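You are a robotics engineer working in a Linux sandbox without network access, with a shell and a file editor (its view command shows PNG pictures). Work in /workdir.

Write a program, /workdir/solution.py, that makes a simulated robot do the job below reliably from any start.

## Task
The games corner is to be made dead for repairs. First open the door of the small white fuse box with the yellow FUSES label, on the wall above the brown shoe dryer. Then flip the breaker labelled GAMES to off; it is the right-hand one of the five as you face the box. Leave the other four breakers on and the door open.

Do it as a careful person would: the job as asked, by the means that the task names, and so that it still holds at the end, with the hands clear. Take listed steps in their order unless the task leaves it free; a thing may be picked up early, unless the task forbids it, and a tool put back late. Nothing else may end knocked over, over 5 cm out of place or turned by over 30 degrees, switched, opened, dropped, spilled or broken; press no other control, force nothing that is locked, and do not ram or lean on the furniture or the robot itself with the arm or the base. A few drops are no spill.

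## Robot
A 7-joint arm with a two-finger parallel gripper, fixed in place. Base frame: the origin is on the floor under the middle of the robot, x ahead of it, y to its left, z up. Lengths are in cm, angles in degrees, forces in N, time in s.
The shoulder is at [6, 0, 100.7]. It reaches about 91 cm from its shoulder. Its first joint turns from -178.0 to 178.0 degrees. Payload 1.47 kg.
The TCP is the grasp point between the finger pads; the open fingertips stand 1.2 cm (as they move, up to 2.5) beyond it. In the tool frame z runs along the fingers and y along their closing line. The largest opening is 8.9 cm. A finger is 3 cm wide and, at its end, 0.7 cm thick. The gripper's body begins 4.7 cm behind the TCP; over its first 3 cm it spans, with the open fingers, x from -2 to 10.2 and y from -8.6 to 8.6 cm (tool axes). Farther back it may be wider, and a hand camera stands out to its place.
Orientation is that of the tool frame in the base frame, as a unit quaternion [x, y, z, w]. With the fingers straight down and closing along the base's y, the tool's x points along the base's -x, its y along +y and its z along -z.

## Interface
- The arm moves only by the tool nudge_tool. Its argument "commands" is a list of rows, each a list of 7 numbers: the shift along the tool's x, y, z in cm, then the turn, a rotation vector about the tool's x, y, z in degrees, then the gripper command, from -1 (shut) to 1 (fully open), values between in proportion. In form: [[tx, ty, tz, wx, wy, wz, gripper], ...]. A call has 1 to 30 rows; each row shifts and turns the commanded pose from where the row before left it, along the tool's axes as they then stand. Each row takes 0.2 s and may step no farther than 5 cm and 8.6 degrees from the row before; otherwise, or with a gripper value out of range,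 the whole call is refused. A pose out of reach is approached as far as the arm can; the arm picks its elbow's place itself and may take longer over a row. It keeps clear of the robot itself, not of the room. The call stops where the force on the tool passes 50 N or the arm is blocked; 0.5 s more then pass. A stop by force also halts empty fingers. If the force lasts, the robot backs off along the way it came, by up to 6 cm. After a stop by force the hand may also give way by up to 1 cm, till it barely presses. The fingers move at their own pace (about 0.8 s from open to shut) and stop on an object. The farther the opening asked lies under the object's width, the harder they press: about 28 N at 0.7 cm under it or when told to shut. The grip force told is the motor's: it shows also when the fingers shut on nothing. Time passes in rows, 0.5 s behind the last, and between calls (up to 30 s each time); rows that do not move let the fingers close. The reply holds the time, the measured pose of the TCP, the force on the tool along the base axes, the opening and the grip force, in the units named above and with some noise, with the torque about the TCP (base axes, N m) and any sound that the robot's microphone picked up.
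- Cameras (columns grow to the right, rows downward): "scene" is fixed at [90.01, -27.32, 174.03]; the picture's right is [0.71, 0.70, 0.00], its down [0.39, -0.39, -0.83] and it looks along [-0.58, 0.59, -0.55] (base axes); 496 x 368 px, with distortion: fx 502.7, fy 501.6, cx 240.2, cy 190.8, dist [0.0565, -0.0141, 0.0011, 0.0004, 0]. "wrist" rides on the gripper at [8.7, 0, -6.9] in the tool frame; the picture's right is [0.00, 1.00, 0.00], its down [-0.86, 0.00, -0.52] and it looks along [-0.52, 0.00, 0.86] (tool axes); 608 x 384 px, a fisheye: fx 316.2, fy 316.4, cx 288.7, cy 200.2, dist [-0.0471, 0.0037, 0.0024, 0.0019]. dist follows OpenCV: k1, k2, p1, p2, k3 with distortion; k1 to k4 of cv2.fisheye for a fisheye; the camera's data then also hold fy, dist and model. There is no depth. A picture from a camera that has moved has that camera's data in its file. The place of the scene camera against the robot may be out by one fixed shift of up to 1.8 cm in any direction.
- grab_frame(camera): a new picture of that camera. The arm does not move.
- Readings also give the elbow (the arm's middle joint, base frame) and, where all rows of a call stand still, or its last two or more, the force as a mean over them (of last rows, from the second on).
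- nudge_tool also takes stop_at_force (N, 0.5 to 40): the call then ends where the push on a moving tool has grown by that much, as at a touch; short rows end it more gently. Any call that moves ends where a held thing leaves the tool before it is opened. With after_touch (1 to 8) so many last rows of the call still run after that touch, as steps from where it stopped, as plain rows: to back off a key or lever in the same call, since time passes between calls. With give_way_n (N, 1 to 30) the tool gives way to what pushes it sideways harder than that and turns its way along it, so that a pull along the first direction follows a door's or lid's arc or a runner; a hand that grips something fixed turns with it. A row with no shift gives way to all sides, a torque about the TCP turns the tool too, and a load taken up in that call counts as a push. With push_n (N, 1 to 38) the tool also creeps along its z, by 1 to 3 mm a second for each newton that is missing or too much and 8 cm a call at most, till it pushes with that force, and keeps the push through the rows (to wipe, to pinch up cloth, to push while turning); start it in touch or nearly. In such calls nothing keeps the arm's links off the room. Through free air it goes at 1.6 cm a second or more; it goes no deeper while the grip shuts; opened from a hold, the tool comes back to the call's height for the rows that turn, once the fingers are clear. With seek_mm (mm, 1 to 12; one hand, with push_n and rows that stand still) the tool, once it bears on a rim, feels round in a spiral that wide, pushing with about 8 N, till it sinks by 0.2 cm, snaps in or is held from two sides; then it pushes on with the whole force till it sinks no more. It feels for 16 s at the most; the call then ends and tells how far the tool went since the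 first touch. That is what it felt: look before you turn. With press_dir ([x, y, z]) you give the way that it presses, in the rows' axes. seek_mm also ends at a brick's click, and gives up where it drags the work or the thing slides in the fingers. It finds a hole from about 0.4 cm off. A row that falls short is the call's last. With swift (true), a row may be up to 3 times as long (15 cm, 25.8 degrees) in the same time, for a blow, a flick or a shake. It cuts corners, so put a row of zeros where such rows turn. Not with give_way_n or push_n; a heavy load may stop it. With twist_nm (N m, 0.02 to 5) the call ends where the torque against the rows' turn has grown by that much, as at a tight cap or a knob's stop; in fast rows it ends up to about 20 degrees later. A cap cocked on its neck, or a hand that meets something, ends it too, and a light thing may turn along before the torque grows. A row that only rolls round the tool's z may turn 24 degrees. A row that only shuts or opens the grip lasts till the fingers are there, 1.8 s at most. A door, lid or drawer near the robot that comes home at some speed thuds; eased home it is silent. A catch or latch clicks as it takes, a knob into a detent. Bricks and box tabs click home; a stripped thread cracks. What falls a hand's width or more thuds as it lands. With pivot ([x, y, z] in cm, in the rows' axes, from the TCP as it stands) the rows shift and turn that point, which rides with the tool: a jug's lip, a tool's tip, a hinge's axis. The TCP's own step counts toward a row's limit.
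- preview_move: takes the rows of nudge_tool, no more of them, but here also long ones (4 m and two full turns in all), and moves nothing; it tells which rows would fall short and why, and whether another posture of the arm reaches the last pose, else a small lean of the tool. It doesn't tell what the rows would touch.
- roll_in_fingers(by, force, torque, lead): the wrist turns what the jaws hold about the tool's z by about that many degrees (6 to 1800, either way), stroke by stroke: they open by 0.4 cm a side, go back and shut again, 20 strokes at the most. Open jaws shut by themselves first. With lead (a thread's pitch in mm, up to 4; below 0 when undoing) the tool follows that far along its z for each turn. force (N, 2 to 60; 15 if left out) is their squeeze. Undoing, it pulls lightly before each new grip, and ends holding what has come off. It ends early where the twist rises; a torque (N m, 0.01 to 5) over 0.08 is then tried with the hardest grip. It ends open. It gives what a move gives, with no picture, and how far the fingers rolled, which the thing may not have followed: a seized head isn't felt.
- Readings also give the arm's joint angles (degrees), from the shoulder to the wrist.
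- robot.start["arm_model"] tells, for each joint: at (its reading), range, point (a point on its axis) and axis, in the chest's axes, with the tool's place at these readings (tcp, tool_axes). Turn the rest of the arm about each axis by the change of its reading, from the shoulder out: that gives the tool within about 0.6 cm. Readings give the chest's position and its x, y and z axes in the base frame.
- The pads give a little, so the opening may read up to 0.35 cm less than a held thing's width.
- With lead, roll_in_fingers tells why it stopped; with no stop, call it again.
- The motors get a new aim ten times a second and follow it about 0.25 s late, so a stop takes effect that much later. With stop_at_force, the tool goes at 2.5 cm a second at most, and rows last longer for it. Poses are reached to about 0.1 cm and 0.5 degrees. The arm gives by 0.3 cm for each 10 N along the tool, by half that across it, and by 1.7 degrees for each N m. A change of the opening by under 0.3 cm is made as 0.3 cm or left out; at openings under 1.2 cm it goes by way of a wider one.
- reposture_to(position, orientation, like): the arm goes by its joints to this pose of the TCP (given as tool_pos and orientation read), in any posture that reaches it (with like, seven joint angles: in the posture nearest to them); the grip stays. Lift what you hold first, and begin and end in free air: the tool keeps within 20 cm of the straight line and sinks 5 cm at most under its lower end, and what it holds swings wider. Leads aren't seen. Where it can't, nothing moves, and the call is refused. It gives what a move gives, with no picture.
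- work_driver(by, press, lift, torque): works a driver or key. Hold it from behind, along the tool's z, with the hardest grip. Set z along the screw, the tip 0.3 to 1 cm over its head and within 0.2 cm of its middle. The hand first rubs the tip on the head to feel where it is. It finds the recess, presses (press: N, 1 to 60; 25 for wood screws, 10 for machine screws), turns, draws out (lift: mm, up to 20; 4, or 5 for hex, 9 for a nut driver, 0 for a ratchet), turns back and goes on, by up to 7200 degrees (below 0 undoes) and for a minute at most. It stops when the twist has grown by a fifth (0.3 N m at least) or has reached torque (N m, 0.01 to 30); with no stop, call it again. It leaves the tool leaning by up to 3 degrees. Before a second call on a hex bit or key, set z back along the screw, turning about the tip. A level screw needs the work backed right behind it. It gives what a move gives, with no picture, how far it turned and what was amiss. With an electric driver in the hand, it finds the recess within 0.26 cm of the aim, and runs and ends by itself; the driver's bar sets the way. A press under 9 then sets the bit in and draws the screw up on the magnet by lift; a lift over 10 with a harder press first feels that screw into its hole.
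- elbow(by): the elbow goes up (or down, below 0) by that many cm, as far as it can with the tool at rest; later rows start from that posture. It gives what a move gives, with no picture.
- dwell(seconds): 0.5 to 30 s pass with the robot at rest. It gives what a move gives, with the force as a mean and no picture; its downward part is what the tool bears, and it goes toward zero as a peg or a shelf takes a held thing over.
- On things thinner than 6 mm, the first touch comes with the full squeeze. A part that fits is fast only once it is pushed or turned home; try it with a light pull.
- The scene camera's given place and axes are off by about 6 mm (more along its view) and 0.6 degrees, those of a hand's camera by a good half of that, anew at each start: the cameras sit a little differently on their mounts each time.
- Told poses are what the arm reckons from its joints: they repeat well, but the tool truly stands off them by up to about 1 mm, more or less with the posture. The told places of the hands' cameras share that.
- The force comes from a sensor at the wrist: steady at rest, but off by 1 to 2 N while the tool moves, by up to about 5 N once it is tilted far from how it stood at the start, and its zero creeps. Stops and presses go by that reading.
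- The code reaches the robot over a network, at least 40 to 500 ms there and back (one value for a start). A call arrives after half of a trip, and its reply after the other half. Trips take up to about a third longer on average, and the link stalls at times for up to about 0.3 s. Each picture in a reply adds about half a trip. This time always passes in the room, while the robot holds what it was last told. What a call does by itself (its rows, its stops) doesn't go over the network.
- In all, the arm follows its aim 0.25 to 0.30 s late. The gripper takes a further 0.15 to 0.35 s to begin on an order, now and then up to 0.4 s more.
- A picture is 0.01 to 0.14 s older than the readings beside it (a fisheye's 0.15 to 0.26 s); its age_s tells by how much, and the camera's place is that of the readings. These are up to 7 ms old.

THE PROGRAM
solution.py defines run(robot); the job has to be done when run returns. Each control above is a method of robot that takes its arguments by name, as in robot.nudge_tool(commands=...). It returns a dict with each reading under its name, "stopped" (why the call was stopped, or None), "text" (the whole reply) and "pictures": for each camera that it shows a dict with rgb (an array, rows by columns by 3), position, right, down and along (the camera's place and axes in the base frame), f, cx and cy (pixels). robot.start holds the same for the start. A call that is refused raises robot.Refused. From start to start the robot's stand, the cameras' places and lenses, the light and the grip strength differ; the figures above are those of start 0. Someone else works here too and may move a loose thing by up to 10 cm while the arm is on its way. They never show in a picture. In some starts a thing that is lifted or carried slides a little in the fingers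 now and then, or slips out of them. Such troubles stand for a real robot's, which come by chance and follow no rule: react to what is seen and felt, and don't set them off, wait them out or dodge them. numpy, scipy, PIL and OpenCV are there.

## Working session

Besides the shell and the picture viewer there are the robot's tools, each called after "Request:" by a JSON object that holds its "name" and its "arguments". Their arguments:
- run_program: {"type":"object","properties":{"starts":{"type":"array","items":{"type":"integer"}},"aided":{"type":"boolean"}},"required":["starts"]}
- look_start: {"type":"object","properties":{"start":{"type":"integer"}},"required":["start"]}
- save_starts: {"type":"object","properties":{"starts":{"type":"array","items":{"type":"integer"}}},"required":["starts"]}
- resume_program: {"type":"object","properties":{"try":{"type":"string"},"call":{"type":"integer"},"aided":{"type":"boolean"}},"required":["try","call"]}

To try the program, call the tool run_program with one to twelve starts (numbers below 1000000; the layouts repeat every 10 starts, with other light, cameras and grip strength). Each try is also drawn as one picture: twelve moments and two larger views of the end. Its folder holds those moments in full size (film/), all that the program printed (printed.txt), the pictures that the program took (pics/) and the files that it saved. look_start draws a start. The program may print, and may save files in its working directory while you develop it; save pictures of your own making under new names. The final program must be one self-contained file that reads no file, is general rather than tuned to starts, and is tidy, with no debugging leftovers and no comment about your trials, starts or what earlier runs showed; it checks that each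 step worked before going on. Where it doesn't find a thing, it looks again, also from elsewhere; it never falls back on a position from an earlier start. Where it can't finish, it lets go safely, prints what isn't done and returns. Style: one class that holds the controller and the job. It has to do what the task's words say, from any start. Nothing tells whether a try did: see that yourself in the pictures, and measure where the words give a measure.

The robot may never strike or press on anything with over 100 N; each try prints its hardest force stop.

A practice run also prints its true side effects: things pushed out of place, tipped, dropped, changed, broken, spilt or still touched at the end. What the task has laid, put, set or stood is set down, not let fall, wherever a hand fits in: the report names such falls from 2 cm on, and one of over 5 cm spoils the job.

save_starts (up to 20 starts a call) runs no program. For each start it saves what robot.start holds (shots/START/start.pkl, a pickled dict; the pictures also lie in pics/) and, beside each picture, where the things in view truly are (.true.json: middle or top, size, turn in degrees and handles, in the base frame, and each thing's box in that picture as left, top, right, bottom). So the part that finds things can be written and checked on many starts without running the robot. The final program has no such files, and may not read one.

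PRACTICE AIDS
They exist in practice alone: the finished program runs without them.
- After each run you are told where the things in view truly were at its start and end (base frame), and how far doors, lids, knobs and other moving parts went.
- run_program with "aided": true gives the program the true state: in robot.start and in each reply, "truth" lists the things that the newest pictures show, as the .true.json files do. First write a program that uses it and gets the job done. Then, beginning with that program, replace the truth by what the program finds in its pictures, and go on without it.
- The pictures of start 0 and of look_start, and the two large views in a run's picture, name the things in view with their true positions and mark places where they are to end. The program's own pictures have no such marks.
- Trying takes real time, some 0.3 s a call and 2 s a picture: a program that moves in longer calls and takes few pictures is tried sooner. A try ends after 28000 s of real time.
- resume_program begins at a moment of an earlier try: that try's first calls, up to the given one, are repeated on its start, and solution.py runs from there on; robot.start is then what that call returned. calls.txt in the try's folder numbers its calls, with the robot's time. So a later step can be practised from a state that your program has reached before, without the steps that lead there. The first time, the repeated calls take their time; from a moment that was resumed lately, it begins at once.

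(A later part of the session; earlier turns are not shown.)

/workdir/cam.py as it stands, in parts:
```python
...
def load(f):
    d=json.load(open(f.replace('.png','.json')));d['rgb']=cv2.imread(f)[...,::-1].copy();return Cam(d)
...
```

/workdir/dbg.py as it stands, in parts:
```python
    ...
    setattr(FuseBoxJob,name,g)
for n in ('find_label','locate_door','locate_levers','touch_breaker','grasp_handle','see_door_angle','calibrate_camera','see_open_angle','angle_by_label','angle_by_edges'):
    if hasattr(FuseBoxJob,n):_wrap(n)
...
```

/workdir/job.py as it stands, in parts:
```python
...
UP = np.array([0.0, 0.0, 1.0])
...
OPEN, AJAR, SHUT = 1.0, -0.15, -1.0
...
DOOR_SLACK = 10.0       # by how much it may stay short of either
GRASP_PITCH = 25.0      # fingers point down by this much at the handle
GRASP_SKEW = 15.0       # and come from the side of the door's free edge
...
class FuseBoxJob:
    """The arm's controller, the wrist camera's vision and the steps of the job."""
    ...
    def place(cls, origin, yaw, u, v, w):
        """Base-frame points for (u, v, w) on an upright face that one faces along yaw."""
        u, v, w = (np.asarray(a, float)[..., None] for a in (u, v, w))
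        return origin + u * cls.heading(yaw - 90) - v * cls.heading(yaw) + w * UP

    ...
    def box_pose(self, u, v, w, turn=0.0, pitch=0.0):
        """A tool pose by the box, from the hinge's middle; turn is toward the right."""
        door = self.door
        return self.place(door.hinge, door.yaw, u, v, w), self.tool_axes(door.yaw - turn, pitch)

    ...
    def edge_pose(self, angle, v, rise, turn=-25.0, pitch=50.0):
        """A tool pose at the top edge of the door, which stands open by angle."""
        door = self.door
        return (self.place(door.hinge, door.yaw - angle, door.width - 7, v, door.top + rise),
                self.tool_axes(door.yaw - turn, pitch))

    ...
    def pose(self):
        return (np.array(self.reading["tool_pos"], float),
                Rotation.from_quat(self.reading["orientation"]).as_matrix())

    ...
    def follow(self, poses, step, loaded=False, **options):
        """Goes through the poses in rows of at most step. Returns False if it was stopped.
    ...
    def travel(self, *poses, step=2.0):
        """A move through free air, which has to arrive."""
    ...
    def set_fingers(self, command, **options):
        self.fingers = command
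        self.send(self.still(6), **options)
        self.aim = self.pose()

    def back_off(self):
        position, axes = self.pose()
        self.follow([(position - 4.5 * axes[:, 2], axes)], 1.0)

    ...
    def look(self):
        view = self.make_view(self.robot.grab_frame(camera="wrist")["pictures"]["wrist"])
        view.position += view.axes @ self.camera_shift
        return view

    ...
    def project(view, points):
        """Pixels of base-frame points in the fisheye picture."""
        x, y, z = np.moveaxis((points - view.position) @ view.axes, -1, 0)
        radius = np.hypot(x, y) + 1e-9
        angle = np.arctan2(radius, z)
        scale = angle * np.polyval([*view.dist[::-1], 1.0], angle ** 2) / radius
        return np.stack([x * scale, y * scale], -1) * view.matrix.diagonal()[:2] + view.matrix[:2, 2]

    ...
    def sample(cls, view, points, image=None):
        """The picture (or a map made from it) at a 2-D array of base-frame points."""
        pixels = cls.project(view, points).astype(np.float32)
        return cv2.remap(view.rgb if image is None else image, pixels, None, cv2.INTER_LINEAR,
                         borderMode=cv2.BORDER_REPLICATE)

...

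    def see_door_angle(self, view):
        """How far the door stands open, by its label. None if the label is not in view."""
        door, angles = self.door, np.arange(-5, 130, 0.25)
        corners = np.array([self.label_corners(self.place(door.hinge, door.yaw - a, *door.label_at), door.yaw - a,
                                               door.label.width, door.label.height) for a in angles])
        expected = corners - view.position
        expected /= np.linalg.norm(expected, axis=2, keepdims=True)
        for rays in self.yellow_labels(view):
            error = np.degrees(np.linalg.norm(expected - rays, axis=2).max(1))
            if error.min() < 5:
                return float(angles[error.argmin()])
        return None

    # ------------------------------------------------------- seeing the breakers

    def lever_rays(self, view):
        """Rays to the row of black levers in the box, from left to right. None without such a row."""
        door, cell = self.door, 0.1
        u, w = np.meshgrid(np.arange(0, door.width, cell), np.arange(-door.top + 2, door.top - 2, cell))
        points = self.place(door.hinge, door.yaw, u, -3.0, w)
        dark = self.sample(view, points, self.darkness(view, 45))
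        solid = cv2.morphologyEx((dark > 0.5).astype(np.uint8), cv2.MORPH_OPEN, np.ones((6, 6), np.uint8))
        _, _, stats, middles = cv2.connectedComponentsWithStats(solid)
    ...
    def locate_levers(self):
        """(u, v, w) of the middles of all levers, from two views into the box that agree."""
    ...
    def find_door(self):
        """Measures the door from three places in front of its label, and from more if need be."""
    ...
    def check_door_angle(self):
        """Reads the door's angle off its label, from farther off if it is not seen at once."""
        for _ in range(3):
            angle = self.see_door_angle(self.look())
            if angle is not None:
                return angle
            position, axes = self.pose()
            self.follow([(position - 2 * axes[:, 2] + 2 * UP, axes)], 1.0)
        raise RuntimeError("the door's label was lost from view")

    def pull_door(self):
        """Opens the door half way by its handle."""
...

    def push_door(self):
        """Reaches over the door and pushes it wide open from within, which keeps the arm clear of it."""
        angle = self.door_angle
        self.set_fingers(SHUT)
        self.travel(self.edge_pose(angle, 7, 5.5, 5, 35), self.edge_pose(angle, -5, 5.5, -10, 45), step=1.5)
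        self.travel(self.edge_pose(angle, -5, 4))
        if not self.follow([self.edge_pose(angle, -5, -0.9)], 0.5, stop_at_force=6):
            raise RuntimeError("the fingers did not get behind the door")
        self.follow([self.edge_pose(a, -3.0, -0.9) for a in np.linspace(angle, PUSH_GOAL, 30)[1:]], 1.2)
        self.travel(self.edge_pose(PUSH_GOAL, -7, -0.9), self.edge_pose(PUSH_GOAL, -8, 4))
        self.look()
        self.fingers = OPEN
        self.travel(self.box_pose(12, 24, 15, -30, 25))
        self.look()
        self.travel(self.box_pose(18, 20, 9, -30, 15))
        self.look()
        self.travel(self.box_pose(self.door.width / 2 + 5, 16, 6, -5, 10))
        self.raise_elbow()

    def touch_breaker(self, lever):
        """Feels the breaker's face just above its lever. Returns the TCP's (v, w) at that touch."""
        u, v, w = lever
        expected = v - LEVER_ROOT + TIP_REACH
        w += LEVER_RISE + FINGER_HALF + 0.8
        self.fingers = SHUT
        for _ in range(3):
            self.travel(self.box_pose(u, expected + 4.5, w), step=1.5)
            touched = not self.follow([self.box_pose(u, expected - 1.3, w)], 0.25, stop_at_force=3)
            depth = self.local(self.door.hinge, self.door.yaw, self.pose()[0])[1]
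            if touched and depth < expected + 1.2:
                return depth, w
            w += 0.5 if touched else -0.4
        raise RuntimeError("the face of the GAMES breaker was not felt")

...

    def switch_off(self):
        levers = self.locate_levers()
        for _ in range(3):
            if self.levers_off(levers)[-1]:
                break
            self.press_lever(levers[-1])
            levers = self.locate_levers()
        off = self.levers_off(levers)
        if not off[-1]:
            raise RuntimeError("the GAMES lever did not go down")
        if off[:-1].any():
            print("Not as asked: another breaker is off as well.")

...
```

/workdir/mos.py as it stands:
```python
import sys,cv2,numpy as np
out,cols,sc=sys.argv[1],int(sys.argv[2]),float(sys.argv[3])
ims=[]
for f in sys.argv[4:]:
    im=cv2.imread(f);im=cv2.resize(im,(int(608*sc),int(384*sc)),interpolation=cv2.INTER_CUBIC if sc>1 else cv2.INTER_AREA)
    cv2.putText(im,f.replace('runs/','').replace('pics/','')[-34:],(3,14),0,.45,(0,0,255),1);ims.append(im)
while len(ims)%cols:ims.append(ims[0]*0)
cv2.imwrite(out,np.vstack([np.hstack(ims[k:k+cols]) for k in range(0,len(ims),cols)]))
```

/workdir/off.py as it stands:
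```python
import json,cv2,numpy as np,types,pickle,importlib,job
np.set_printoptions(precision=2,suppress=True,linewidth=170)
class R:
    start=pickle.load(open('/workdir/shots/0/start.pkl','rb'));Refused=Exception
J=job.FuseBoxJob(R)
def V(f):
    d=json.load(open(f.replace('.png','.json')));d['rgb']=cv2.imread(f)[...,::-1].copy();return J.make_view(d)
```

View /workdir/runs/011_start5/film.png

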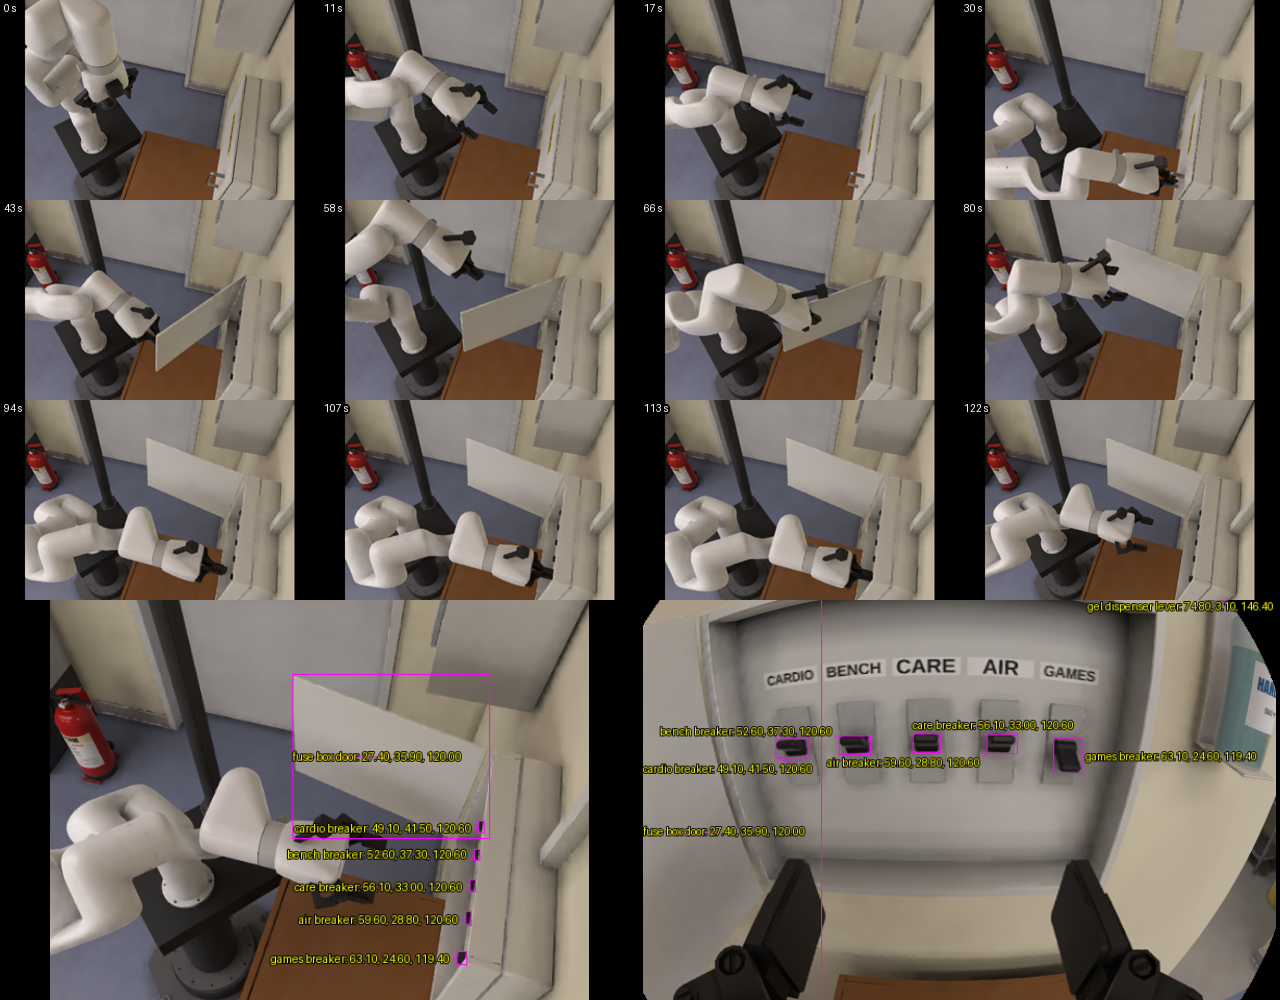

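```bash
cd /workdir && ls runs/011_start5/pics/*wrist.png runs/011_start9/pics/*wrist.png | tr '\n' ' '; python3 mos.py my/m.png 3 0.85 $(ls runs/011_start5/pics/*wrist.png | tail -7 | head -3) $(ls runs/011_start9/pics/*wrist.png | tail -7 | head -3)
```

```text
runs/011_start5/pics/000_wrist.png runs/011_start5/pics/005_wrist.png runs/011_start5/pics/008_wrist.png runs/011_start5/pics/010_wrist.png runs/011_start5/pics/013_wrist.png runs/011_start5/pics/015_wrist.png runs/011_start5/pics/017_wrist.png runs/011_start5/pics/036_wrist.png runs/011_start5/pics/049_wrist.png runs/011_start5/pics/052_wrist.png runs/011_start5/pics/054_wrist.png runs/011_start5/pics/059_wrist.png runs/011_start5/pics/061_wrist.png runs/011_start5/pics/081_wrist.png runs/011_start5/pics/084_wrist.png runs/011_start9/pics/000_wrist.png runs/011_start9/pics/005_wrist.png runs/011_start9/pics/008_wrist.png runs/011_start9/pics/010_wrist.png runs/011_start9/pics/012_wrist.png runs/011_start9/pics/015_wrist.png runs/011_start9/pics/017_wrist.png runs/011_start9/pics/036_wrist.png runs/011_start9/pics/049_wrist.png runs/011_start9/pics/052_wrist.png runs/011_start9/pics/054_wrist.png runs/011_start9/pics/059_wrist.png runs/011_start9/pics/061_wrist.png runs/011_start9/pics/083_wrist.png runs/011_start9/pics/085_wrist.png 
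```

View /workdir/my/m.png

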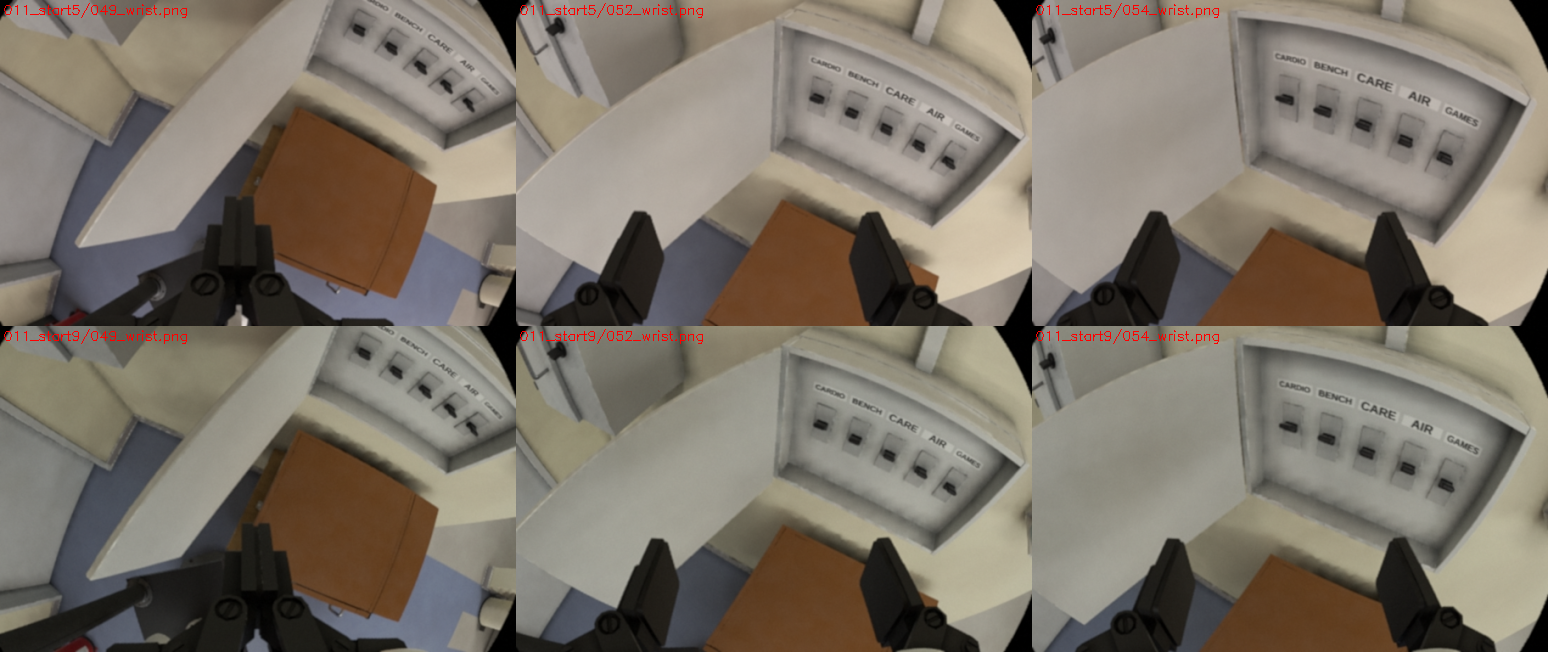

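```bash
cd /workdir && cat > t9.py <<'EOF'
from off import *
import glob,re,sys
from scipy import ndimage
from types import SimpleNamespace as NS
def door_of(run):
    txt=open(f'runs/{run}/log.txt').read()
    m=re.findall(r'hinge=array\(\[(.*?)\]\), yaw=\((.*?)\), width=\((.*?)\), top=\((.*?)\)',txt)[-1]
    sh=np.array(re.findall(r'calibrate_camera \[(.*?)\]',txt)[-1].split(),float)
    return NS(hinge=np.array(m[0].split(','),float),yaw=float(m[1]),width=float(m[2]),top=float(m[3])),sh
def scores(view,door):
    angles=np.arange(30,125.,.5)
    edges=ndimage.gaussian_gradient_magnitude(np.log(view.rgb+8),(2.5,2.5,0),axes=None) if 0 else sum(ndimage.gaussian_gradient_magnitude(np.log(c+8),2.5) for c in np.moveaxis(view.rgb,-1,0))
    run=np.linspace(0.3,1,30)
    rim=[(door.width*run,0,door.top),(door.width,-.6,door.top*np.linspace(-1,1,30)),(door.width*run,-1.2,-door.top)]
    pts=np.array([[J.place(door.hinge,door.yaw-a,*e) for e in rim] for a in angles])
    s=np.median(J.sample(view,pts.reshape(len(angles),-1,3),edges).reshape(len(angles),3,-1),axis=2)
    return angles,s,pts
if __name__=='__main__':
  for run in sys.argv[1:]:
    door,sh=door_of(run);f=sorted(glob.glob(f'runs/{run}/pics/*wrist.png'))[-7];v=V(f);v.position+=v.axes@sh
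    a,s,pts=scores(v,door);t=np.sqrt(s).prod(1)
    k=t.argmax();print(run,a[k],s[k],'second',t[abs(a-a[k])>8].max()/t[k],a[s.argmax(0)])
    im=cv2.imread(f)
    for p in J.project(v,pts[k].reshape(-1,3)):cv2.circle(im,tuple(p.round().astype(int)),1,(0,0,255),-1)
    cv2.imwrite(f'my/o_{run}.png',im)
EOF
python3 t9.py 011_start5 011_start9; python3 mos.py my/m.png 2 1 my/o_011_start5.png my/o_011_start9.png
python3 - <<'EOF'
import json
for s in range(20):
    t=json.load(open(f'/workdir/shots/{s}/pics/000_scene.true.json'))['things']
    d=[x for x in t if 'fuse' in x['name']]
    print(s,d[0].get('pivot'),d[0].get('middle')) if d else print(s,None)
EOF
```

```text
011_start5 88.0 [0.05 0.17 0.1 ] second 0.636862 [102.   72.5 104.5]
011_start9 102.0 [0.15 0.22 0.05] second 0.553935 [102.   69.5 103.5]
0 [49.8, 43.6, 120.0] None
1 [48.6, 48.8, 120.0] None
2 [47.5, 45.2, 120.0] None
3 [49.5, 42.7, 120.0] None
4 [43.7, 52.3, 120.0] None
5 [42.7, 44.1, 120.0] None
6 [49.5, 37.4, 120.0] None
7 [49.3, 48.3, 120.0] None
8 [48.9, 44.1, 120.0] None
9 [39.7, 47.4, 120.0] None
10 [49.8, 43.6, 120.0] None
11 [48.6, 48.8, 120.0] None
12 [47.5, 45.2, 120.0] None
13 [49.5, 42.7, 120.0] None
14 [43.7, 52.3, 120.0] None
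15 [42.7, 44.1, 120.0] None
16 [49.5, 37.5, 120.0] None
17 [49.3, 48.3, 120.0] None
18 [48.9, 44.1, 120.0] None
19 [39.7, 47.4, 120.0] None
```

View /workdir/my/m.png

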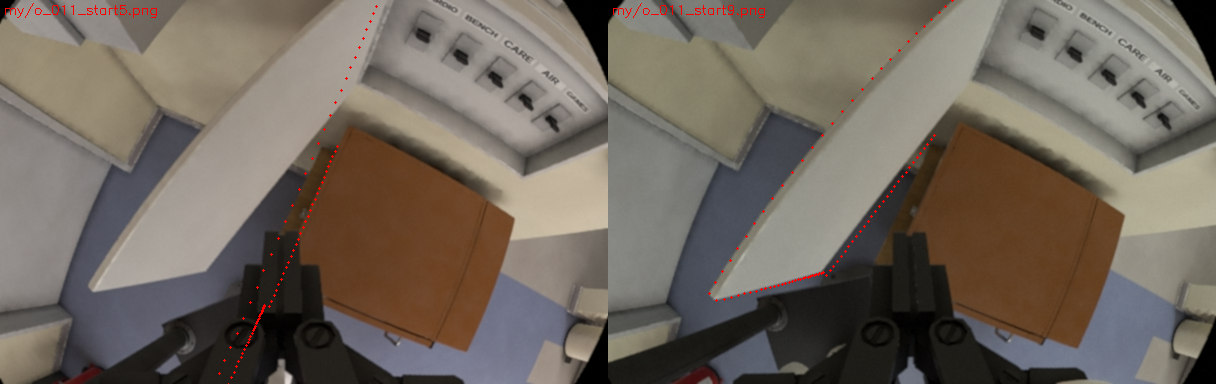

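```bash
cd /workdir && python3 - <<'EOF'
s=open('job.py').read()
def rep(a,b,n=1):
    global s
    assert s.count(a)==n,(a,s.count(a))
    s=s.replace(a,b)
rep('def see_door_angle(self, view):','def angle_by_label(self, view):')
rep('angle = self.see_door_angle(self.look())','angle = self.angle_by_label(self.look())')
rep('''    # ------------------------------------------------------- seeing the breakers
''','''    def angle_by_outline(self, view):
        """How far the door stands open, seen from above: a plain face with edges all round it."""
        door, angles = self.door, np.arange(30, 125, 0.5)
        edges = np.sqrt(sum(ndimage.gaussian_gradient_magnitude(np.log(colour + 8), 2.5)
                            for colour in np.moveaxis(view.rgb, -1, 0)))

        def strength(u, w):
            points = [self.place(door.hinge, door.yaw - a, u * door.width, -0.4, w * door.top) for a in angles]
            return self.sample(view, np.reshape(points, (len(angles), -1, 3)), edges).mean(1)

        out, down = np.linspace(0.3, 1, 30), np.linspace(-1, 1, 30)
        rim = (strength(out, 1) + strength(out, -1) + strength(1, down)) / 3
        face = strength(*np.meshgrid(0.9 * out, 0.6 * down))
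        return float(angles[(rim - face).argmax()])

    # ------------------------------------------------------- seeing the breakers
''')
a=s.index('    def push_door(self):');b=s.index('    def touch_breaker(self')
s=s[:a]+'''    def sweep_door(self, angle):
        """Lowers the shut fingers behind the door's top edge, pushes it round and lifts them out."""
        self.travel(self.edge_pose(angle, -5, 5))
        if self.follow([self.edge_pose(angle, -5, -0.9)], 0.5, stop_at_force=6):
            self.follow([self.edge_pose(a, -3, -0.9) for a in np.linspace(angle, PUSH_GOAL, 29)[1:]], 1.2)
        self.back_off()
        position, axes = self.pose()
        self.travel((position + 3 * UP, axes))

    def push_door(self):
        """Reaches over the door and opens it wide from within, which keeps the arm clear of it."""
        self.set_fingers(SHUT)
        self.travel(self.edge_pose(self.door_angle, 7, 5.5, 5, 35),
                    self.edge_pose(self.door_angle, -5, 5.5, -10, 45), step=1.5)
        for _ in range(3):
            self.sweep_door(self.door_angle)
            self.travel(self.edge_pose(PUSH_GOAL, -8, 5.5))
            self.door_angle = self.angle_by_outline(self.look())
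            if self.door_angle > PUSH_GOAL - DOOR_SLACK:
                return
        raise RuntimeError("the door did not open wide")

'''+s[b:]
rep('''    def switch_off(self):
        levers = self.locate_levers()
''','''    def switch_off(self):
        self.travel(self.box_pose(self.door.width / 2 + 5, 17, 7, -5, 15))
        levers = self.locate_levers()
''')
open('job.py','w').write(s)
EOF
cat > dev_angles.py <<'EOF'


def run(robot):
    global PUSH_GOAL
    j=FuseBoxJob(robot);j.find_door();j.pull_door()
    j.set_fingers(SHUT)
    j.travel(j.edge_pose(j.door_angle, 7, 5.5, 5, 35),j.edge_pose(j.door_angle, -5, 5.5, -10, 45), step=1.5)
    a=j.door_angle
    for goal in (None,65,78,86,94,102,114):
        if goal:
            PUSH_GOAL=goal;j.sweep_door(a);a=goal
        j.travel(j.edge_pose(102,-8,5.5))
        print('goal',a,'seen',j.angle_by_outline(j.look()))
EOF
cat job.py dbg.py dev_angles.py > solution.py
```

```text
(no output)
```

Request:
{"name": "run_program", "arguments": {"starts": [1,6,15], "aided": true}}

```text
start 1: the program ran to its end; ended at 194 s after 81 calls; force stops 0; side effects: none; picture: runs/012_start1/film.png
truly, at the start (base frame, cm): fuse box door middle [60.4, 36.1, 120.0], turned to 0.0 degrees (shut 0.0, open 120.0)
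truly, at the end (base frame, cm): fuse box door middle [32.4, 42.8, 120.0], turned to 112.5 degrees (shut 0.0, open 120.0); games breaker middle [69.8, 30.2, 120.6], turned to 28.0 degrees (shut -28.0, open 28.0); cardio breaker middle [55.1, 46.5, 120.6], turned to 28.0 degrees (shut -28.0, open 28.0); bench breaker middle [58.8, 42.5, 120.6], turned to 28.0 degrees (shut -28.0, open 28.0); care breaker middle [62.5, 38.4, 120.6], turned to 28.0 degrees (shut -28.0, open 28.0); fresh air fan dial middle [16.0, 66.5, 135.0], turned to -75.0 degrees (shut -75.0, open 75.0); air breaker middle [66.2, 34.3, 120.6], turned to 28.0 degrees (shut -28.0, open 28.0)
truly, parts that move: fuse box door turns from 0 (shut) to 120 (open) degrees: 0 at the start, 0 to 112.5 on the way, 112.5 at the end; gel dispenser lever turns from 0 (shut) to 14 (open) degrees: -0 at the start, -0 to -0 on the way, -0 at the end; games breaker turns from -28 (shut) to 28 (open) degrees: 28 at the start, 28 to 28 on the way, 28 at the end; care breaker turns from -28 (shut) to 28 (open) degrees: 28 at the start, 28 to 28 on the way, 28 at the end; air breaker turns from -28 (shut) to 28 (open) degrees: 28 at the start, 28 to 28 on the way, 28 at the end; fresh air fan dial turns from -75 (shut) to 75 (open) degrees: -75 at the start, -75 to -75 on the way, -75 at the end; bench breaker turns from -28 (shut) to 28 (open) degrees: 28 at the start, 28 to 28 on the way, 28 at the end; cardio breaker turns from -28 (shut) to 28 (open) degrees: 28 at the start, 28 to 28 on the way, 28 at the end
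goal 51.25 seen 70.5
goal 65 seen 64.0
goal 78 seen 76.5
goal 86 seen 71.0
goal 94 seen 92.5
goal 102 seen 101.0
goal 114 seen 113.5

start 6: the program ran to its end; ended at 203 s after 81 calls; force stops 0; side effects: none; picture: runs/012_start6/film.png
truly, at the start (base frame, cm): fuse box door middle [60.8, 24.2, 120.0], turned to 0.0 degrees (shut 0.0, open 120.0)
truly, at the end (base frame, cm): fuse box door middle [32.9, 32.4, 120.0], turned to 113.6 degrees (shut 0.0, open 120.0); games breaker middle [69.9, 18.0, 120.6], turned to 28.0 degrees (shut -28.0, open 28.0); cardio breaker middle [55.8, 34.9, 120.6], turned to 28.0 degrees (shut -28.0, open 28.0); bench breaker middle [59.4, 30.7, 120.6], turned to 28.0 degrees (shut -28.0, open 28.0); care breaker middle [62.9, 26.5, 120.6], turned to 28.0 degrees (shut -28.0, open 28.0); fresh air fan dial middle [17.6, 56.4, 135.0], turned to -75.0 degrees (shut -75.0, open 75.0); air breaker middle [66.4, 22.2, 120.6], turned to 28.0 degrees (shut -28.0, open 28.0)
truly, parts that move: fuse box door turns from 0 (shut) to 120 (open) degrees: 0 at the start, 0 to 113.6 on the way, 113.6 at the end; gel dispenser lever turns from 0 (shut) to 14 (open) degrees: -0 at the start, -0 to -0 on the way, -0 at the end; fresh air fan dial turns from -75 (shut) to 75 (open) degrees: -75 at the start, -75 to -75 on the way, -75 at the end; games breaker turns from -28 (shut) to 28 (open) degrees: 28 at the start, 28 to 28 on the way, 28 at the end; care breaker turns from -28 (shut) to 28 (open) degrees: 28 at the start, 28 to 28 on the way, 28 at the end; air breaker turns from -28 (shut) to 28 (open) degrees: 28 at the start, 28 to 28 on the way, 28 at the end; bench breaker turns from -28 (shut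) to 28 (open) degrees: 28 at the start, 28 to 28 on the way, 28 at the end; cardio breaker turns from -28 (shut) to 28 (open) degrees: 28 at the start, 28 to 28 on the way, 28 at the end
goal 50.75 seen 52.5
goal 65 seen 65.0
goal 78 seen 100.5
goal 86 seen 72.5
goal 94 seen 92.5
goal 102 seen 101.0
goal 114 seen 113.5

start 15: the program ran to its end; ended at 182 s after 81 calls; force stops 0; side effects: none; picture: runs/012_start15/film.png
truly, at the start (base frame, cm): fuse box door middle [54.0, 30.8, 120.0], turned to 0.0 degrees (shut 0.0, open 120.0)
truly, at the end (base frame, cm): fuse box door middle [26.1, 39.3, 120.0], turned to 114.3 degrees (shut 0.0, open 120.0); games breaker middle [63.1, 24.6, 120.6], turned to 28.0 degrees (shut -28.0, open 28.0); cardio breaker middle [49.1, 41.5, 120.6], turned to 28.0 degrees (shut -28.0, open 28.0); bench breaker middle [52.6, 37.3, 120.6], turned to 28.0 degrees (shut -28.0, open 28.0); care breaker middle [56.1, 33.0, 120.6], turned to 28.0 degrees (shut -28.0, open 28.0); fresh air fan dial middle [10.9, 63.2, 135.0], turned to -75.0 degrees (shut -75.0, open 75.0); air breaker middle [59.6, 28.8, 120.6], turned to 28.0 degrees (shut -28.0, open 28.0)
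truly, parts that move: fuse box door turns from 0 (shut) to 120 (open) degrees: 0 at the start, 0 to 114.3 on the way, 114.3 at the end; gel dispenser lever turns from 0 (shut) to 14 (open) degrees: -0 at the start, -0 to -0 on the way, -0 at the end; fresh air fan dial turns from -75 (shut) to 75 (open) degrees: -75 at the start, -75 to -75 on the way, -75 at the end; games breaker turns from -28 (shut) to 28 (open) degrees: 28 at the start, 28 to 28 on the way, 28 at the end; bench breaker turns from -28 (shut) to 28 (open) degrees: 28 at the start, 28 to 28 on the way, 28 at the end; care breaker turns from -28 (shut) to 28 (open) degrees: 28 at the start, 28 to 28 on the way, 28 at the end; air breaker turns from -28 (shut) to 28 (open) degrees: 28 at the start, 28 to 28 on the way, 28 at the end; cardio breaker turns from -28 (shut) to 28 (open) degrees: 28 at the start, 28 to 28 on the way, 28 at the end
goal 50.75 seen 52.0
goal 65 seen 64.0
goal 78 seen 76.5
goal 86 seen 74.0
goal 94 seen 92.5
goal 102 seen 101.0
goal 114 seen 113.5
```

```bash
cd /workdir && python3 mos.py my/m.png 4 0.62 $(ls runs/012_start6/pics/*wrist.png | tail -7) $(ls runs/012_start1/pics/*wrist.png | tail -7 | head -5); grep -e sweep_door -e back_off runs/012_start6/log.txt | cut -c1-150 | head -24
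```

```text
S back_off 60.5 p [13.64 29.19  1.82] F [-0.7  0.6 -0.8] gap 3.84 q [ 58 -77 -12 152 -61  61  54] el [10. 83. -8.]   
S sweep_door 78.8 p [20.81 17.6  17.85] F [ 0.  0. -0.] gap 0.0 q [117 -42 -53  61 -29 100 -23] el [18. 58.  4.]   
S sweep_door 82.6 p [20.82 17.59 11.89] F [-0.1  0.4 -0.3] gap 0.0 q [107 -52 -48  82 -32  90 -20] el [21. 62.  1.]   
S sweep_door 90.7 p [13.99 22.95 11.9 ] F [ 0.   0.3 -0.2] gap 0.0 q [ 98 -57 -36  96 -29  89 -12] el [21. 67.  0.]   
S back_off 93.1 p [15.19 25.63 15.38] F [-0.   0.1 -0.2] gap 0.0 q [ 98 -54 -34  87 -27  96 -13] el [20. 67.  1.]   
S sweep_door 94.9 p [15.18 25.59 18.32] F [-0.1  0.1 -0.1] gap 0.0 q [ 99 -49 -35  78 -26  99 -15] el [19. 65.  3.]   
S sweep_door 101.3 p [15.95 22.22 17.78] F [ 0.1  0.  -0.2] gap 0.0 q [103 -46 -40  76 -26  97 -16] el [19. 63.  4.]   
S sweep_door 105.1 p [15.83 22.14 11.87] F [-0.1  0.4 -0.4] gap 0.0 q [ 98 -56 -38  94 -29  89 -15] el [21. 66.  0.]   
S sweep_door 113.2 p [ 8.42 25.63 11.94] F [ 0.1  0.1 -0.2] gap 0.0 q [ 93 -58 -28 103 -26  87  -6] el [20. 69.  0.]   
S back_off 115.6 p [ 9.59 28.16 15.32] F [-0.1  0.2 -0.4] gap 0.0 q [ 93 -56 -26  95 -25  94  -7] el [19. 69.  1.]   
S sweep_door 117.3 p [ 9.62 28.2  18.36] F [-0.1  0.3 -0.1] gap 0.0 q [ 94 -50 -27  86 -23  98  -8] el [18. 67.  3.]   
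S sweep_door 122.4 p [10.5  25.17 17.73] F [ 0.   0.2 -0.3] gap 0.0 q [ 97 -48 -31  85 -24  95 -10] el [18. 66.  3.]   
S sweep_door 126.2 p [10.46 25.18 11.97] F [-0.   0.2 -0.1] gap 0.0 q [ 93 -58 -31 101 -26  88  -8] el [20. 69.  0.]   
S sweep_door 134.3 p [ 4.94 26.48 11.9 ] F [-0.1  0.1 -0.2] gap 0.0 q [ 92 -58 -25 106 -24  86  -3] el [19. 70.  0.]   
S back_off 136.6 p [ 6.12 29.14 15.29] F [ 0.   0.1 -0.2] gap 0.0 q [ 92 -56 -23  98 -23  93  -4] el [19. 69.  1.]   
S sweep_door 138.4 p [ 6.13 29.17 18.28] F [ 0.   0.1 -0.3] gap 0.0 q [ 92 -51 -23  90 -22  96  -5] el [17. 68.  3.]   
S sweep_door 143.0 p [ 6.84 26.41 17.83] F [ 0.2  0.  -0.2] gap 0.0 q [ 95 -49 -27  89 -23  94  -6] el [18. 67.  3.]   
S sweep_door 146.8 p [ 6.86 26.32 11.89] F [-0.   0.  -0.2] gap 0.0 q [ 92 -58 -27 105 -25  87  -4] el [20. 70. -0.]   
S sweep_door 155.0 p [ 1.11 27.01 11.9 ] F [ 0.2 -0.  -0.2] gap 0.0 q [ 92 -57 -22 109 -23  84   1] el [19. 70.  1.]   
S back_off 157.3 p [ 2.28 29.61 15.36] F [-0.1  0.  -0.4] gap 0.0 q [ 91 -55 -19 100 -21  91   0] el [18. 70.  2.]   
S sweep_door 159.1 p [ 2.33 29.6  18.34] F [-0.1 -0.1 -0.2] gap 0.0 q [ 93 -50 -19  92 -21  95  -1] el [17. 68.  3.]   
S sweep_door 162.9 p [ 3.12 27.01 17.79] F [ 0.   0.1 -0.4] gap 0.0 q [ 93 -49 -23  92 -21  92  -2] el [17. 67.  4.]   
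S sweep_door 166.6 p [ 3.22 27.13 11.92] F [ 0.   0.2 -0.2] gap 0.0 q [ 91 -58 -23 108 -23  85  -1] el [19. 70.  0.]   
S sweep_door 174.8 p [-2.71 26.84 11.89] F [ 0.   0.1 -0.2] gap 0.0 q [ 92 -54 -19 110 -22  82   5] el [18. 69.  2.]   
```

View /workdir/my/m.png

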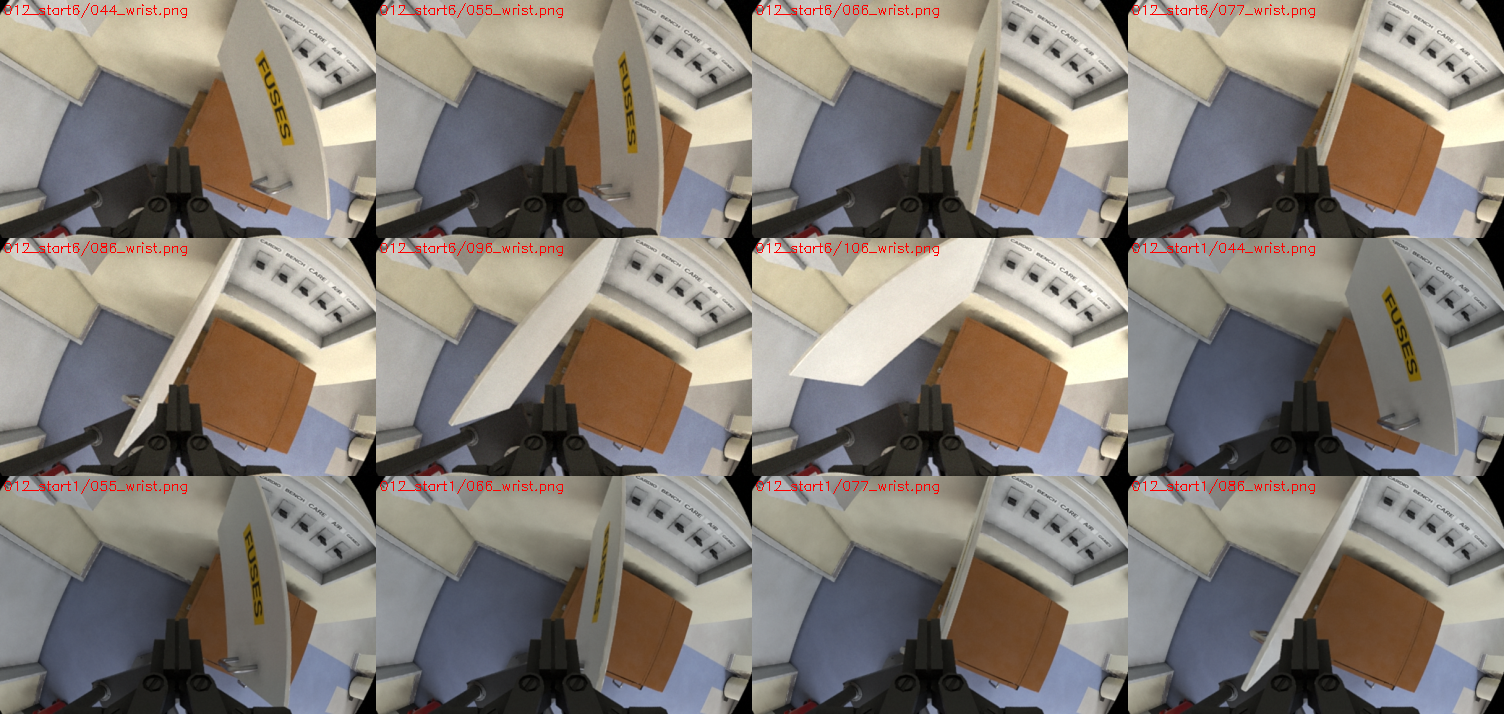

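```bash
cd /workdir && cat > t10.py <<'EOF'
from t9 import *
def sc(view,door):
    angles=np.arange(92,122,.5)
    edges=np.sqrt(sum(ndimage.gaussian_gradient_magnitude(np.log(c+8),2.5) for c in np.moveaxis(view.rgb,-1,0)))
    def st(u,w,img):
        p=[J.place(door.hinge,door.yaw-a,u*door.width,-.4,w*door.top) for a in angles]
        return J.sample(view,np.reshape(p,(len(angles),-1,3)),img)
    out,down=np.linspace(.3,1,30),np.linspace(-1,1,30)
    e=np.array([st(out,1,edges).mean(1),st(out,-1,edges).mean(1),st(1,down,edges).mean(1)])
    g=np.meshgrid(.9*out,.6*down)
    face=st(*g,edges).mean(1)
    grey=view.rgb.mean(2);f=st(*g,grey)
    k=(e.mean(0)-face).argmax()
    return angles[k],e[:,k],round(float(face[k]),2),round(float((e.mean(0)-face)[k]),3),'bright',round(float(np.percentile(f[k],10)/np.percentile(grey,90)),2),'flat',round(float(np.percentile(f[k],10)/np.percentile(f[k],90)),2)
if __name__=='__main__':
  for run in ['012_start1','012_start6','012_start15']:
    door,sh=door_of(run)
    for a,f in zip((50,65,78,86,94,102,114),sorted(glob.glob(f'runs/{run}/pics/*wrist.png'))[-7:]):
        v=V(f);v.position+=v.axes@sh;print(run,a,*sc(v,door))
EOF
python3 t10.py
```

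```text
012_start1 50 95.5 [0.15 0.27 0.36] 0.17 0.09 bright 0.33 flat 0.4
012_start1 65 95.5 [0.15 0.28 0.36] 0.17 0.092 bright 0.32 flat 0.39
012_start1 78 95.5 [0.15 0.26 0.35] 0.17 0.084 bright 0.32 flat 0.39
012_start1 86 95.5 [0.15 0.27 0.35] 0.17 0.089 bright 0.32 flat 0.41
012_start1 94 92.5 [0.29 0.64 0.77] 0.24 0.326 bright 0.86 flat 0.83
012_start1 102 101.0 [0.34 0.56 0.47] 0.06 0.399 bright 0.96 flat 0.96
012_start1 114 113.5 [0.17 0.56 0.48] 0.05 0.353 bright 0.97 flat 0.96
012_start6 50 100.5 [0.11 0.22 0.54] 0.16 0.133 bright 0.42 flat 0.47
012_start6 65 100.5 [0.11 0.22 0.55] 0.16 0.133 bright 0.41 flat 0.47
012_start6 78 100.5 [0.11 0.22 0.55] 0.16 0.138 bright 0.41 flat 0.47
012_start6 86 100.5 [0.11 0.21 0.55] 0.16 0.135 bright 0.41 flat 0.47
012_start6 94 92.5 [0.31 0.73 0.81] 0.26 0.362 bright 0.98 flat 0.9
012_start6 102 101.0 [0.25 0.66 0.71] 0.07 0.471 bright 0.98 flat 0.96
012_start6 114 113.5 [0.29 0.56 0.48] 0.06 0.385 bright 0.97 flat 0.95
012_start15 50 95.5 [0.19 0.27 0.43] 0.19 0.108 bright 0.36 flat 0.45
012_start15 65 95.5 [0.19 0.27 0.43] 0.19 0.11 bright 0.36 flat 0.47
012_start15 78 95.5 [0.18 0.29 0.43] 0.18 0.116 bright 0.35 flat 0.46
012_start15 86 95.5 [0.19 0.28 0.43] 0.18 0.117 bright 0.34 flat 0.45
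012_start15 94 92.5 [0.31 0.71 0.8 ] 0.29 0.317 bright 0.99 flat 0.92
012_start15 102 101.0 [0.29 0.61 0.46] 0.07 0.381 bright 0.98 flat 0.96
012_start15 114 113.5 [0.18 0.54 0.45] 0.06 0.335 bright 0.97 flat 0.95
```

```bash
cd /workdir && python3 - <<'EOF'
s=open('job.py').read()
def rep(a,b,n=1):
    global s
    assert s.count(a)==n,(a,s.count(a))
    s=s.replace(a,b)
rep('''    def angle_by_outline(self, view):
        """How far the door stands open, seen from above: a plain face with edges all round it."""
        door, angles = self.door, np.arange(30, 125, 0.5)
''','''    def wide_door_contrast(self, view):
        """How clearly a view from above shows the door wide open: a plain face with edges round it."""
        door, angles = self.door, np.arange(PUSH_GOAL - DOOR_SLACK, 125, 0.5)
''')
rep('''        return float(angles[(rim - face).argmax()])
''','''        return (rim - face).max()
''')
rep('''            self.travel(self.edge_pose(PUSH_GOAL, -8, 5.5))
            self.door_angle = self.angle_by_outline(self.look())
            if self.door_angle > PUSH_GOAL - DOOR_SLACK:
                return
''','''            for v in (-8, -12):
                self.travel(self.edge_pose(PUSH_GOAL, v, 5.5))
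                if self.wide_door_contrast(self.look()) > DOOR_CONTRAST:
                    return
''')
rep('''GRASP_PITCH =''','''DOOR_CONTRAST = 0.22    # its rim stands out from its face by at least this much
GRASP_PITCH =''')
open('job.py','w').write(s)
d=open('dbg.py').read().replace("'angle_by_edges'","'wide_door_contrast'");open('dbg.py','w').write(d)
EOF
cat job.py dbg.py > solution.py; python3 -c "import solution"
cat > summ.py <<'EOF'
import sys,re,glob,json,numpy as np
np.set_printoptions(precision=2,suppress=True,linewidth=200)
for run in sorted(glob.glob('runs/%s_start*'%sys.argv[1]),key=lambda r:int(r.split('start')[1])):
    s=int(run.split('start')[1]);t=open(run+'/log.txt').read()
    piv=np.array(json.load(open(f'shots/{s%10}/pics/000_scene.true.json'))['things'][0]['pivot'])
    m=re.findall(r'hinge=array\(\[(.*?)\]\), yaw=\((.*?)\), width=\((.*?)\), top=\((.*?)\), handle=array\(\[(.*?)\]',t)
    if not m:print(s,'no door');continue
    m=m[-1];A=lambda x:np.array(x.replace(',',' ').split(),float)
    F=lambda tag:np.array([A(x) for x in re.findall(r'S %s .*? F \[(.*?)\]'%tag,t)]).reshape(-1,3)
    lev=[A(x.replace('[',' ').replace(']',' ')).reshape(5,3) for x in re.findall(r'locate_levers (\[\[.*\]\])',t)]
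    q=np.array([A(x) for x in re.findall(r' q \[(.*?)\]',t)])
    P=np.array([A(x) for x in re.findall(r'S press_lever .*? p \[(.*?)\]',t)]).reshape(-1,3);Fp=F('press_lever')
    c=np.argmax(Fp[:,2]-Fp[0,2]>1.2) if len(Fp) else 0
    print(s,'views',t.count('S find_label')-2,t.count('S find_door'),t.count('S locate_levers'),'cal',re.findall(r'calibrate_camera (\[.*?\])',t)[-1],'herr',A(m[0])-piv,'W %.1f top %.1f'%(float(m[2]),float(m[3])),'hd',A(m[4])[:2],
      'Fsw %.0f'%np.linalg.norm(F('swing_door'),axis=1).max(),'ang',re.findall(r'angle_by_label (\S+)',t),'con',[round(float(x),2) for x in re.findall(r'wide_door_contrast (\S+)',t)])
    if len(P):print('     touches',t.count('stopped in row'),'depth %.2f'%(P[0,1]-1-lev[0][4,1]),'gap %.2f'%(P[0,2]-P[c,2]),'u %.2f'%(P[0,0]),'Fp %.0f'%(Fp[:,2]-Fp[0,2]).max(),'sink %.2f'%(P[c,2]-P[:,2].min()),'click' in t,'before',lev[0][:,2]-np.median(lev[0][:,2]),'after',lev[-1][:,2]-np.median(lev[-1][:,2]),'qmax',abs(q).max(0).astype(int))
EOF
```

```text
(no output)
```

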